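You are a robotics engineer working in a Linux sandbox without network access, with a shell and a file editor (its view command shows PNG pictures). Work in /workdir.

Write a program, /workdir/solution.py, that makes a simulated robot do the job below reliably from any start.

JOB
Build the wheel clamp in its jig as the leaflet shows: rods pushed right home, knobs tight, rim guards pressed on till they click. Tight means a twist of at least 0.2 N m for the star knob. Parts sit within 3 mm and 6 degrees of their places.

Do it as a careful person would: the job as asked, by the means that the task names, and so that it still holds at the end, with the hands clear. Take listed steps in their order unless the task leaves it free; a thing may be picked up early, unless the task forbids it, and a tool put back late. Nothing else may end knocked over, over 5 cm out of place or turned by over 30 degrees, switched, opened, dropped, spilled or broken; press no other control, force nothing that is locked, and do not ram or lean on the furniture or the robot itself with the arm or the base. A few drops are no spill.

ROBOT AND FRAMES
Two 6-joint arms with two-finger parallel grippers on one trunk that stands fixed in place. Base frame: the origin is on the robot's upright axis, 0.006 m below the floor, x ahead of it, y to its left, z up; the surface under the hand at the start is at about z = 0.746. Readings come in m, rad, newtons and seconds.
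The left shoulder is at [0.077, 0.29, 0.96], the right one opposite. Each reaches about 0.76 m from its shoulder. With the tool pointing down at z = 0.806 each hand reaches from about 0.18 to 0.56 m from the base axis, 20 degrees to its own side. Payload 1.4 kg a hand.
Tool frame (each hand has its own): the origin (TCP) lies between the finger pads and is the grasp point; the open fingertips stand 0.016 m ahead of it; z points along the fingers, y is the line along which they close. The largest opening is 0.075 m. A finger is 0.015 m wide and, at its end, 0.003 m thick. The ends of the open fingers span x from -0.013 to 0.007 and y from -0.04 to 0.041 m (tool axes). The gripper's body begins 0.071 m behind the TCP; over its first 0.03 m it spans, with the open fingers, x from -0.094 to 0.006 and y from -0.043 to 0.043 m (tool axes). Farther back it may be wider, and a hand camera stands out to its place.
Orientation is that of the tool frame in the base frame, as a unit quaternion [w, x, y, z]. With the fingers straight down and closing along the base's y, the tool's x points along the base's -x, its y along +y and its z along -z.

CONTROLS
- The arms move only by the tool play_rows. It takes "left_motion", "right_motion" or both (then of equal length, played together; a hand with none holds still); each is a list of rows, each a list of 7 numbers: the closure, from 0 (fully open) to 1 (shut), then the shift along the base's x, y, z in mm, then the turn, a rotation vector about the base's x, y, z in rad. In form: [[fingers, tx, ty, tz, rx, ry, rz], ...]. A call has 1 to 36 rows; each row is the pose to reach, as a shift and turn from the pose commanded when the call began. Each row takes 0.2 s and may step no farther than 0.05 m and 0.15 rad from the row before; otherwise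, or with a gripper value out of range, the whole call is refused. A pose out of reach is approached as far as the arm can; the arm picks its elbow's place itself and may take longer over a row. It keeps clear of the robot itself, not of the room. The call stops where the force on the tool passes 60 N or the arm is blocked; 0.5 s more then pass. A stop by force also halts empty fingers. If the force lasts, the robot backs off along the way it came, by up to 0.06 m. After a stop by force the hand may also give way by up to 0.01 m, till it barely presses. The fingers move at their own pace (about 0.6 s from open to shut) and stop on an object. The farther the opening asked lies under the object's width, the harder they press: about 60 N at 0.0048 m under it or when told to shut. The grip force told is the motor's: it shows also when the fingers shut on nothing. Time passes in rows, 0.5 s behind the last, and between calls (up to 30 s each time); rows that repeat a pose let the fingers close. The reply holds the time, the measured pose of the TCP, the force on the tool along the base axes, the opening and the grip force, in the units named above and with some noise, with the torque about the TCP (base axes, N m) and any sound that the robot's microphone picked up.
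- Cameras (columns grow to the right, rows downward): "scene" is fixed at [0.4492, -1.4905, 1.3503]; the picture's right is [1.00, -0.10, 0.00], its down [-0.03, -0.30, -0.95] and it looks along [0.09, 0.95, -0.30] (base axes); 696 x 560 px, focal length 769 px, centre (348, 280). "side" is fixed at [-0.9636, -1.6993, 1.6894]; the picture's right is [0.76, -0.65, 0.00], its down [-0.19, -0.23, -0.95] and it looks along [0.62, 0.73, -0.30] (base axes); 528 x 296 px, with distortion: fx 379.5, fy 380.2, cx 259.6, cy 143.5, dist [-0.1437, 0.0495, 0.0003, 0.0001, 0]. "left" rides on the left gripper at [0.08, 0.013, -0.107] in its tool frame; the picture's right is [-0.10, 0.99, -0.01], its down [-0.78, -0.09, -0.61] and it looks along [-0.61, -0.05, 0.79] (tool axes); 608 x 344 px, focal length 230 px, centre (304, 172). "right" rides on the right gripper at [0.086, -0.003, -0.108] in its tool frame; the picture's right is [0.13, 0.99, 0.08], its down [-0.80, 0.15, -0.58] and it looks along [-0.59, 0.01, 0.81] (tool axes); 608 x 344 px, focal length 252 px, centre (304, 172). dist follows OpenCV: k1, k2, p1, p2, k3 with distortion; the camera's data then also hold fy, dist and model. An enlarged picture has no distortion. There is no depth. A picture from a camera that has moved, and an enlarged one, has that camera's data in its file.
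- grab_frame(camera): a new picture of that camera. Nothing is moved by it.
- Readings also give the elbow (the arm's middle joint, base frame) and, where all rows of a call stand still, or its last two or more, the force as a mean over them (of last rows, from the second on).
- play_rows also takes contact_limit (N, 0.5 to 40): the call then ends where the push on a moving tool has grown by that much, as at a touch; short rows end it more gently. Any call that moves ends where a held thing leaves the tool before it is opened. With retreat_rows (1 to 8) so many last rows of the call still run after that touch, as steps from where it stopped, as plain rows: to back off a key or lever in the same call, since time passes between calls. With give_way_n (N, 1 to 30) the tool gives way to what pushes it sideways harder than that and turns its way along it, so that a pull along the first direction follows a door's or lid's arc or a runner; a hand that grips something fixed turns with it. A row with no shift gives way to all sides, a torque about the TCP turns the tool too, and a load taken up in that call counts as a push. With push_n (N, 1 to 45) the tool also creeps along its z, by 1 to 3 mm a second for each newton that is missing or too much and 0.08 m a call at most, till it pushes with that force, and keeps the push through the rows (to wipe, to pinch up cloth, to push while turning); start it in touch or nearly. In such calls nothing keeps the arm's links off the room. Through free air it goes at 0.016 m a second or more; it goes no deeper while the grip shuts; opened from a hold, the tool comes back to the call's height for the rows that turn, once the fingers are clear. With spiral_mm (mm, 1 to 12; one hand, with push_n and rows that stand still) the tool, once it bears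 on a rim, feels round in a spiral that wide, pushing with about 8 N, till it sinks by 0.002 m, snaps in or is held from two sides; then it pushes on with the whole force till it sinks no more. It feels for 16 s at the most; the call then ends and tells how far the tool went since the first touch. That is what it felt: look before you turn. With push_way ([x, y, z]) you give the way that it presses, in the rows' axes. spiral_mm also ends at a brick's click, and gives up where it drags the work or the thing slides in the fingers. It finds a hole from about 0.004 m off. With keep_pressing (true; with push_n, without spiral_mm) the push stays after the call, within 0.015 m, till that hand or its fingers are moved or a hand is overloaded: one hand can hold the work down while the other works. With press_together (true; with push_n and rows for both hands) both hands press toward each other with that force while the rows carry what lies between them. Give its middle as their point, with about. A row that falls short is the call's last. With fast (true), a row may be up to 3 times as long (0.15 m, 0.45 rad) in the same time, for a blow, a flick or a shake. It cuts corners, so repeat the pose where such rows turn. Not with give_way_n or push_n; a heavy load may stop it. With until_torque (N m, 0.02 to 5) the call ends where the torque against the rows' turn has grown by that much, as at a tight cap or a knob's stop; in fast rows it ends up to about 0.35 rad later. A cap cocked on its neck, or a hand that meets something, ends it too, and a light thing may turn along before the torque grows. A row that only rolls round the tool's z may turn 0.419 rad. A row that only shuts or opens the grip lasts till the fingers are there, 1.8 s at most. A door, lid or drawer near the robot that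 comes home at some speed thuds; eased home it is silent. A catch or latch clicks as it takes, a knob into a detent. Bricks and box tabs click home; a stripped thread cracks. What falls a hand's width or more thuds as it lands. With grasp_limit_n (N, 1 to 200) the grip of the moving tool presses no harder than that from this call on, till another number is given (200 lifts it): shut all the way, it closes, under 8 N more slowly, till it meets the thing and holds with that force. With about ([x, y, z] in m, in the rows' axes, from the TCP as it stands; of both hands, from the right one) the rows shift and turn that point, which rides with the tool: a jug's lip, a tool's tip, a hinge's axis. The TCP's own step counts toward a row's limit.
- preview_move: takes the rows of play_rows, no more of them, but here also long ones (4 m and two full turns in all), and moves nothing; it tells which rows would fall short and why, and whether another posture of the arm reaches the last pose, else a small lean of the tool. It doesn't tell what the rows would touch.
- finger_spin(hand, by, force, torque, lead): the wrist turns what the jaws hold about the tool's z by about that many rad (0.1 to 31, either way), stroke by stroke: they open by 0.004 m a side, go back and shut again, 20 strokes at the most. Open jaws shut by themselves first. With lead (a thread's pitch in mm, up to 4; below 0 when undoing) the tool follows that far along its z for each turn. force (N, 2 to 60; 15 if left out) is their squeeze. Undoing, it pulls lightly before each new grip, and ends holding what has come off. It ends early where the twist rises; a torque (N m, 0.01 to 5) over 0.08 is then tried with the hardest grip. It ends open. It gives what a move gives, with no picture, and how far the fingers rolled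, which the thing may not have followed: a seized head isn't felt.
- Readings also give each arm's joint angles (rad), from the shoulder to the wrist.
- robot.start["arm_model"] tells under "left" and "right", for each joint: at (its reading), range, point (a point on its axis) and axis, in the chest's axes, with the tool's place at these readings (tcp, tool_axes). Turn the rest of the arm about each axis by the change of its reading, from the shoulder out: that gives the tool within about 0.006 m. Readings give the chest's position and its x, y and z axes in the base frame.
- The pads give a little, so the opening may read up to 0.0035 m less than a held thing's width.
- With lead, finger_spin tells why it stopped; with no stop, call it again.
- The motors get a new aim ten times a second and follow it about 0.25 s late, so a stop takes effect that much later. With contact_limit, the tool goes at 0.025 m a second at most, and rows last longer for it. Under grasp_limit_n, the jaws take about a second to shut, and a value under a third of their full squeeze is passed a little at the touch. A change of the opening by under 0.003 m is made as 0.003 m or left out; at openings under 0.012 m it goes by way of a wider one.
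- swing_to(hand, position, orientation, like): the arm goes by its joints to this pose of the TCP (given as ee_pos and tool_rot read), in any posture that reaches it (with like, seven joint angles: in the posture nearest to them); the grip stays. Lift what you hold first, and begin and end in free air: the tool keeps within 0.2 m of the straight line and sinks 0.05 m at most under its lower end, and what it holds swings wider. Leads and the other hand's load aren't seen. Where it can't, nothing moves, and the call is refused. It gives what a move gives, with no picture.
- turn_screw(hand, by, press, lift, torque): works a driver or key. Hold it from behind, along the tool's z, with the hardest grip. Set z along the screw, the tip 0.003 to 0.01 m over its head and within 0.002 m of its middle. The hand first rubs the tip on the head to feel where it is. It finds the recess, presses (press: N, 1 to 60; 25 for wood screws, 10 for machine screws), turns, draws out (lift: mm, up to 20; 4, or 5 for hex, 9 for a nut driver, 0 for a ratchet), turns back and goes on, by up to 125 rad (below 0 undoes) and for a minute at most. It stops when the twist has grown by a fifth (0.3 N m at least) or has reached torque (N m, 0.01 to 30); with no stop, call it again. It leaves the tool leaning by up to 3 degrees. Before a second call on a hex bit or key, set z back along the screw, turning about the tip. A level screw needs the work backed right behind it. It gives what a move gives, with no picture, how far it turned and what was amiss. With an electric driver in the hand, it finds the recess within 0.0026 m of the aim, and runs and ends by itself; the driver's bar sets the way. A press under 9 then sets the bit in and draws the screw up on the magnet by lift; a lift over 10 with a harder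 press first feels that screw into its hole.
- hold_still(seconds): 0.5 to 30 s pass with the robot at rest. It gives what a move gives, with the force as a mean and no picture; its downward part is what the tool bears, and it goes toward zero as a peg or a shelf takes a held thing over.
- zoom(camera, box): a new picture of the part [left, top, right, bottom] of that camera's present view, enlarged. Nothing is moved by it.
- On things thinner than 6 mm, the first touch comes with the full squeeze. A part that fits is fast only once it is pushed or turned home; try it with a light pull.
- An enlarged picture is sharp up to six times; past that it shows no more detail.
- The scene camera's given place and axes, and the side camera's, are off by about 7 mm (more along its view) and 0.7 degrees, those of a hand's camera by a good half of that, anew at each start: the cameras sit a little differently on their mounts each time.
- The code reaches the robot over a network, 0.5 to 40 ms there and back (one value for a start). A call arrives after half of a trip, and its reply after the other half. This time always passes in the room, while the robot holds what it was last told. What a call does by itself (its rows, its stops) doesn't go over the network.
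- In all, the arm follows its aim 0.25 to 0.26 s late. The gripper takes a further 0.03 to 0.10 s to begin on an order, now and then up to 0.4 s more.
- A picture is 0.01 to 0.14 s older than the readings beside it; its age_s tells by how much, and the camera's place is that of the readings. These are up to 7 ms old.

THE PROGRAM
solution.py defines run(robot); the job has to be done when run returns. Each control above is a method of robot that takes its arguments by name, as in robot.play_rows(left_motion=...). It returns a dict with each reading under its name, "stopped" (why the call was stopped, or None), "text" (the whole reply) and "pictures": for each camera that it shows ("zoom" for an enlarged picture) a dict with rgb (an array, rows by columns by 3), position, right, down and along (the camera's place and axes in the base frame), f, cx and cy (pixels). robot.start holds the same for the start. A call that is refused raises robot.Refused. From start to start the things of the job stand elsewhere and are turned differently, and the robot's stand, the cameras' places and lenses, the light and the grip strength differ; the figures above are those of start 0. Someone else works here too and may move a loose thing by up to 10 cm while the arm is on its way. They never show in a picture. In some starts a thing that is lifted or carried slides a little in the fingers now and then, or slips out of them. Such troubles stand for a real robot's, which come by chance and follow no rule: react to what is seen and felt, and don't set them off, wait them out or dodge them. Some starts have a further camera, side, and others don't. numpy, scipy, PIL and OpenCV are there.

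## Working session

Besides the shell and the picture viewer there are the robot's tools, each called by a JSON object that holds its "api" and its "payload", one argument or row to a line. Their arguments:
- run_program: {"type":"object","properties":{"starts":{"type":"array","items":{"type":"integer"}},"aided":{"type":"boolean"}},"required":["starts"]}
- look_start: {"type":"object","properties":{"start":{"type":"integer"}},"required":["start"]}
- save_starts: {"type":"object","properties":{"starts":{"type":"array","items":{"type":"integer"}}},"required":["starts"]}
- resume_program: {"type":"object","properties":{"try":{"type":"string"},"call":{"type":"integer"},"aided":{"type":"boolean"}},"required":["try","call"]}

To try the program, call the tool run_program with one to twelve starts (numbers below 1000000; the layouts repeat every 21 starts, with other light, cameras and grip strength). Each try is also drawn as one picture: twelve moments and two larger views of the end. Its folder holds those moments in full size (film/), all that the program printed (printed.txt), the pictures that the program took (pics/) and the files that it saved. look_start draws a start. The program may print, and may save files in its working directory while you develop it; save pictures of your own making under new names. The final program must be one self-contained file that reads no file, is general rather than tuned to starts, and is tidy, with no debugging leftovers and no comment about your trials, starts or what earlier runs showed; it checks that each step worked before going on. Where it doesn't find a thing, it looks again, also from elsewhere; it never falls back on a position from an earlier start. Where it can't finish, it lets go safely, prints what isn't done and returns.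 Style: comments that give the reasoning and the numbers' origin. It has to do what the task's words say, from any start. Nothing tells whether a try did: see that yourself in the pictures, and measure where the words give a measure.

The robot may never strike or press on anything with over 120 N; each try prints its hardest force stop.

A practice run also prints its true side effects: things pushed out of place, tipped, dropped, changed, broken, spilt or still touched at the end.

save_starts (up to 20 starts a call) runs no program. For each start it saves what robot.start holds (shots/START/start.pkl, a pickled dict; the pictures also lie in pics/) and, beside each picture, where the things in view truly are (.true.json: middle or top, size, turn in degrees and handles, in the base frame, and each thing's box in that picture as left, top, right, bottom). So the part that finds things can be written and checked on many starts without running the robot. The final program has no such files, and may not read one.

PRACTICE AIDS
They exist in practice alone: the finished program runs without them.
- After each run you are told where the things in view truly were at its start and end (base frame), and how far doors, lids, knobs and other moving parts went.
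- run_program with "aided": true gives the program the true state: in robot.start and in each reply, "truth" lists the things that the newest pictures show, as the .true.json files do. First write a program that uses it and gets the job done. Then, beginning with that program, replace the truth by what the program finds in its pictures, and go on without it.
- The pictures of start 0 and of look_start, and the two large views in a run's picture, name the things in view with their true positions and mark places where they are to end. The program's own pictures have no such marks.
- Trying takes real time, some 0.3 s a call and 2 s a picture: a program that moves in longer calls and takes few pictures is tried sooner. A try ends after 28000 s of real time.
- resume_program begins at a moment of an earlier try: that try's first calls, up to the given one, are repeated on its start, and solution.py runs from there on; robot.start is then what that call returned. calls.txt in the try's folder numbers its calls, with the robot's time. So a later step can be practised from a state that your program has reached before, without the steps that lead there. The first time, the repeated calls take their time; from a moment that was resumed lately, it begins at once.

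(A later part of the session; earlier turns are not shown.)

{"api": "run_program", "payload": {
  "starts": [125,108,109]
}}

```text
start 125: the program ran to its end; ended at 1862 s after 1191 calls; force stops 0; side effects: none; picture: runs/087_start125/film.png
truly, at the start (base frame, m): end bracket middle [0.502, 0.25, 0.75], turned -127.0 degrees; head carriage middle [0.233, 0.261, 0.757], turned -164.0 degrees; sliding bracket middle [0.485, 0.357, 0.757], turned -75.0 degrees; guide rod middle [0.258, -0.039, 0.755], turned -176.0 degrees; guide rod middle [0.306, -0.035, 0.755], turned -176.0 degrees; clamp claw middle [0.61, -0.386, 0.766], turned 5.0 degrees; clamp claw middle [0.444, -0.268, 0.766], turned 21.0 degrees; clamp claw middle [0.229, -0.207, 0.766], turned 35.0 degrees; clamp claw middle [0.463, -0.213, 0.766], turned 62.0 degrees; star knob middle [0.522, -0.262, 0.749], turned -32.0 degrees; star knob middle [0.422, -0.338, 0.749], turned 100.0 degrees; rim guard middle [0.3, -0.294, 0.751], turned -20.0 degrees; rim guard middle [0.302, -0.37, 0.753], turned -60.0 degrees; rim guard middle [0.232, -0.317, 0.744], turned -137.0 degrees; rim guard middle [0.311, -0.581, 0.744], turned 33.0 degrees
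truly, at the end (base frame, m): end bracket middle [0.44, 0.106, 0.783], turned -86.0 degrees; head carriage middle [0.448, -0.021, 0.79], turned -86.0 degrees; sliding bracket middle [0.457, -0.146, 0.79], turned -86.0 degrees; guide rod middle [0.411, -0.045, 0.782], turned 4.0 degrees; guide rod middle [0.488, -0.039, 0.782], turned 4.0 degrees; clamp claw middle [0.382, -0.151, 0.81], turned 11.0 degrees; clamp claw middle [0.515, 0.11, 0.81], turned 71.0 degrees; clamp claw middle [0.532, -0.141, 0.81], turned 162.0 degrees; clamp claw middle [0.365, 0.1, 0.81], turned -39.0 degrees; star knob middle [0.457, -0.146, 0.813], turned 121.0 degrees; star knob middle [0.448, -0.021, 0.813], turned 42.0 degrees; rim guard middle [0.365, 0.1, 0.842], turned -81.0 degrees; rim guard middle [0.515, 0.11, 0.842], turned -137.0 degrees; rim guard middle [0.382, -0.151, 0.842], turned -174.0 degrees; rim guard middle [0.532, -0.141, 0.842], turned 153.0 degrees
The clamp is built.

start 108: the program ran to its end; ended at 1847 s after 1166 calls; force stops 0; side effects: none; picture: runs/087_start108/film.png
truly, at the start (base frame, m): end bracket middle [0.612, 0.43, 0.765], turned 52.0 degrees; head carriage middle [0.437, 0.345, 0.772], turned -149.0 degrees; sliding bracket middle [0.6, 0.256, 0.772], turned 50.0 degrees; guide rod middle [0.316, 0.05, 0.756], turned -4.0 degrees; guide rod middle [0.403, 0.046, 0.765], turned -96.0 degrees; clamp claw middle [0.59, -0.262, 0.781], turned -141.0 degrees; clamp claw middle [0.473, -0.201, 0.781], turned -112.0 degrees; clamp claw middle [0.654, -0.119, 0.781], turned -106.0 degrees; clamp claw middle [0.489, -0.424, 0.781], turned -81.0 degrees; star knob middle [0.666, -0.065, 0.764], turned -10.0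 degrees; star knob middle [0.475, -0.257, 0.764], turned 3.0 degrees; rim guard middle [0.309, -0.146, 0.759], turned 172.0 degrees; rim guard middle [0.327, -0.289, 0.768], turned -102.0 degrees; rim guard middle [0.308, -0.385, 0.768], turned -52.0 degrees; rim guard middle [0.429, -0.501, 0.759], turned -145.0 degrees
truly, at the end (base frame, m): end bracket middle [0.542, 0.178, 0.798], turned -93.0 degrees; head carriage middle [0.535, 0.05, 0.805], turned -93.0 degrees; sliding bracket middle [0.527, -0.076, 0.805], turned 86.0 degrees; guide rod middle [0.495, 0.03, 0.797], turned -3.0 degrees; guide rod middle [0.572, 0.026, 0.797], turned -3.0 degrees; clamp claw middle [0.603, -0.081, 0.826], turned -146.0 degrees; clamp claw middle [0.618, 0.172, 0.826], turned -121.0 degrees; clamp claw middle [0.466, 0.18, 0.826], turned -110.0 degrees; clamp claw middle [0.451, -0.071, 0.826], turned 30.0 degrees; star knob middle [0.535, 0.05, 0.829], turned -29.0 degrees; star knob middle [0.527, -0.076, 0.829], turned -39.0 degrees; rim guard middle [0.451, -0.071, 0.858], turned 137.0 degrees; rim guard middle [0.618, 0.172, 0.858], turned -94.0 degrees; rim guard middle [0.603, -0.081, 0.858], turned -109.0 degrees; rim guard middle [0.466, 0.18, 0.858], turned 160.0 degrees
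The clamp is built.

start 109: the program ran to its end; ended at 1957 s after 1301 calls; force stops 0; side effects: none; picture: runs/087_start109/film.png
truly, at the start (base frame, m): end bracket middle [0.589, 0.363, 0.765], turned 127.0 degrees; head carriage middle [0.345, 0.383, 0.772], turned -112.0 degrees; sliding bracket middle [0.49, 0.254, 0.772], turned -75.0 degrees; guide rod middle [0.34, -0.002, 0.77], turned -174.0 degrees; guide rod middle [0.389, 0.003, 0.77], turned -174.0 degrees; clamp claw middle [0.504, -0.222, 0.782], turned 77.0 degrees; clamp claw middle [0.506, 0.089, 0.79], turned -122.0 degrees; clamp claw middle [0.324, -0.206, 0.782], turned -36.0 degrees; clamp claw middle [0.607, -0.345, 0.782], turned -101.0 degrees; star knob middle [0.624, -0.193, 0.765], turned 124.0 degrees; star knob middle [0.384, -0.467, 0.773], turned -78.0 degrees; rim guard middle [0.372, -0.212, 0.759], turned 107.0 degrees; rim guard middle [0.31, -0.312, 0.759], turned -101.0 degrees; rim guard middle [0.385, -0.333, 0.767], turned 92.0 degrees; rim guard middle [0.679, -0.293, 0.759], turned 105.0 degrees
truly, at the end (base frame, m): end bracket middle [0.518, 0.149, 0.798], turned -84.0 degrees; head carriage middle [0.53, 0.021, 0.805], turned -85.0 degrees; sliding bracket middle [0.543, -0.105, 0.805], turned -85.0 degrees; guide rod middle [0.494, -0.004, 0.798], turned -174.0 degrees; guide rod middle [0.571, 0.004, 0.798], turned 6.0 degrees; clamp claw middle [0.594, 0.155, 0.826], turned 85.0 degrees; clamp claw middle [0.442, 0.14, 0.826], turned -121.0 degrees; clamp claw middle [0.467, -0.111, 0.826], turned 74.0 degrees; clamp claw middle [0.618, -0.098, 0.826], turned -97.0 degrees; star knob middle [0.53, 0.021, 0.829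], turned 107.0 degrees; star knob middle [0.543, -0.105, 0.829], turned -144.0 degrees; rim guard middle [0.594, 0.155, 0.858], turned 88.0 degrees; rim guard middle [0.618, -0.098, 0.858], turned -106.0 degrees; rim guard middle [0.442, 0.14, 0.858], turned 179.0 degrees; rim guard middle [0.467, -0.111, 0.858], turned 171.0 degrees
Trying again: the sliding bracket is gone from its place
The clamp is built.
```

```bash
cd /workdir && cmp solution.py final_f.py && cmp solution.py runs/087_start109/solution.py && echo "same as last tried"; grep -nE "#D|\bP\(|ckpt|BIAS|open\(|pickle|truth|imwrite|imread|TODO" solution.py; grep -n "^import\|^from\|print(" solution.py; grep -niE "#.*(trial|earlier run|start [0-9]|layout)" solution.py; sed -n 1,22p solution.py
```

```text
same as last tried
10:import contextlib
11:import copy
12:import itertools
13:import math
14:import re
15:from operator import itemgetter
17:import cv2
18:import numpy as np
19:from scipy.linalg import block_diag
20:from scipy.optimize import least_squares
21:from scipy.spatial import ConvexHull
22:from scipy.spatial.transform import Rotation
3146:            print(f'Trying again: {trouble}')
3161:        print('The clamp is built.')
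3164:        print(f'Stopped: {trouble}. Not done: {", ".join(left)}.')
"""Build the wheel clamp in its jig, in the leaflet's order: end bracket, carriage, sliding
bracket, two rods, two star knobs, four claws and four rim guards.

Things are found by fitting models of their edges to the hand cameras' pictures. The arms are first
calibrated on the jig and the bench is surveyed. Then each part is fetched, regripped or passed to
the other hand by way of the table where need be, steered into its seat by sight, and checked
there. A step that goes wrong is begun anew from what the cameras show.
"""

import contextlib
import copy
import itertools
import math
import re
from operator import itemgetter

import cv2
import numpy as np
from scipy.linalg import block_diag
from scipy.optimize import least_squares
from scipy.spatial import ConvexHull
from scipy.spatial.transform import Rotation
```

View /workdir/runs/087_start125/film.png

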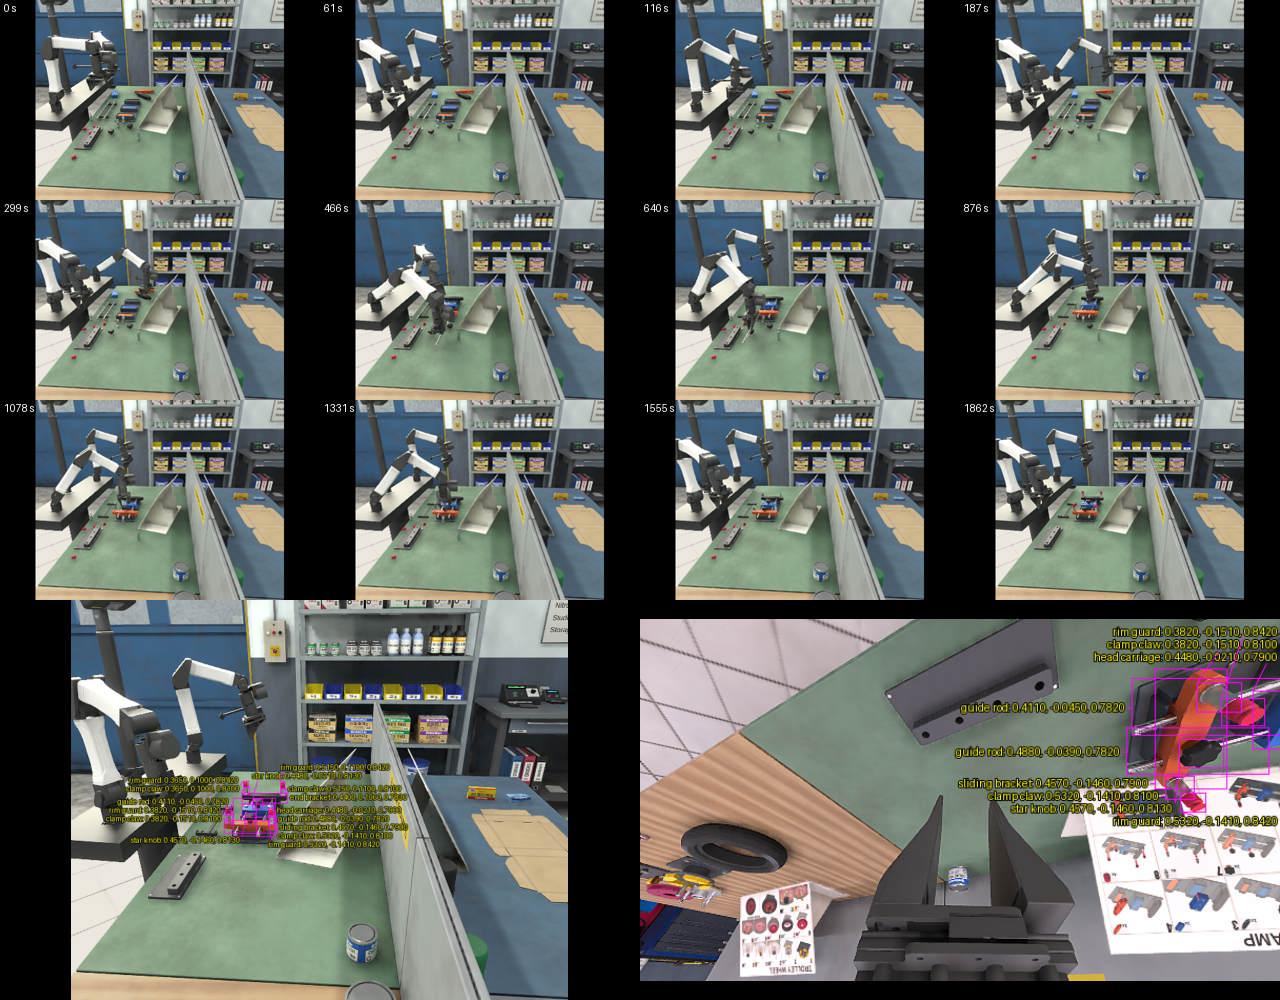

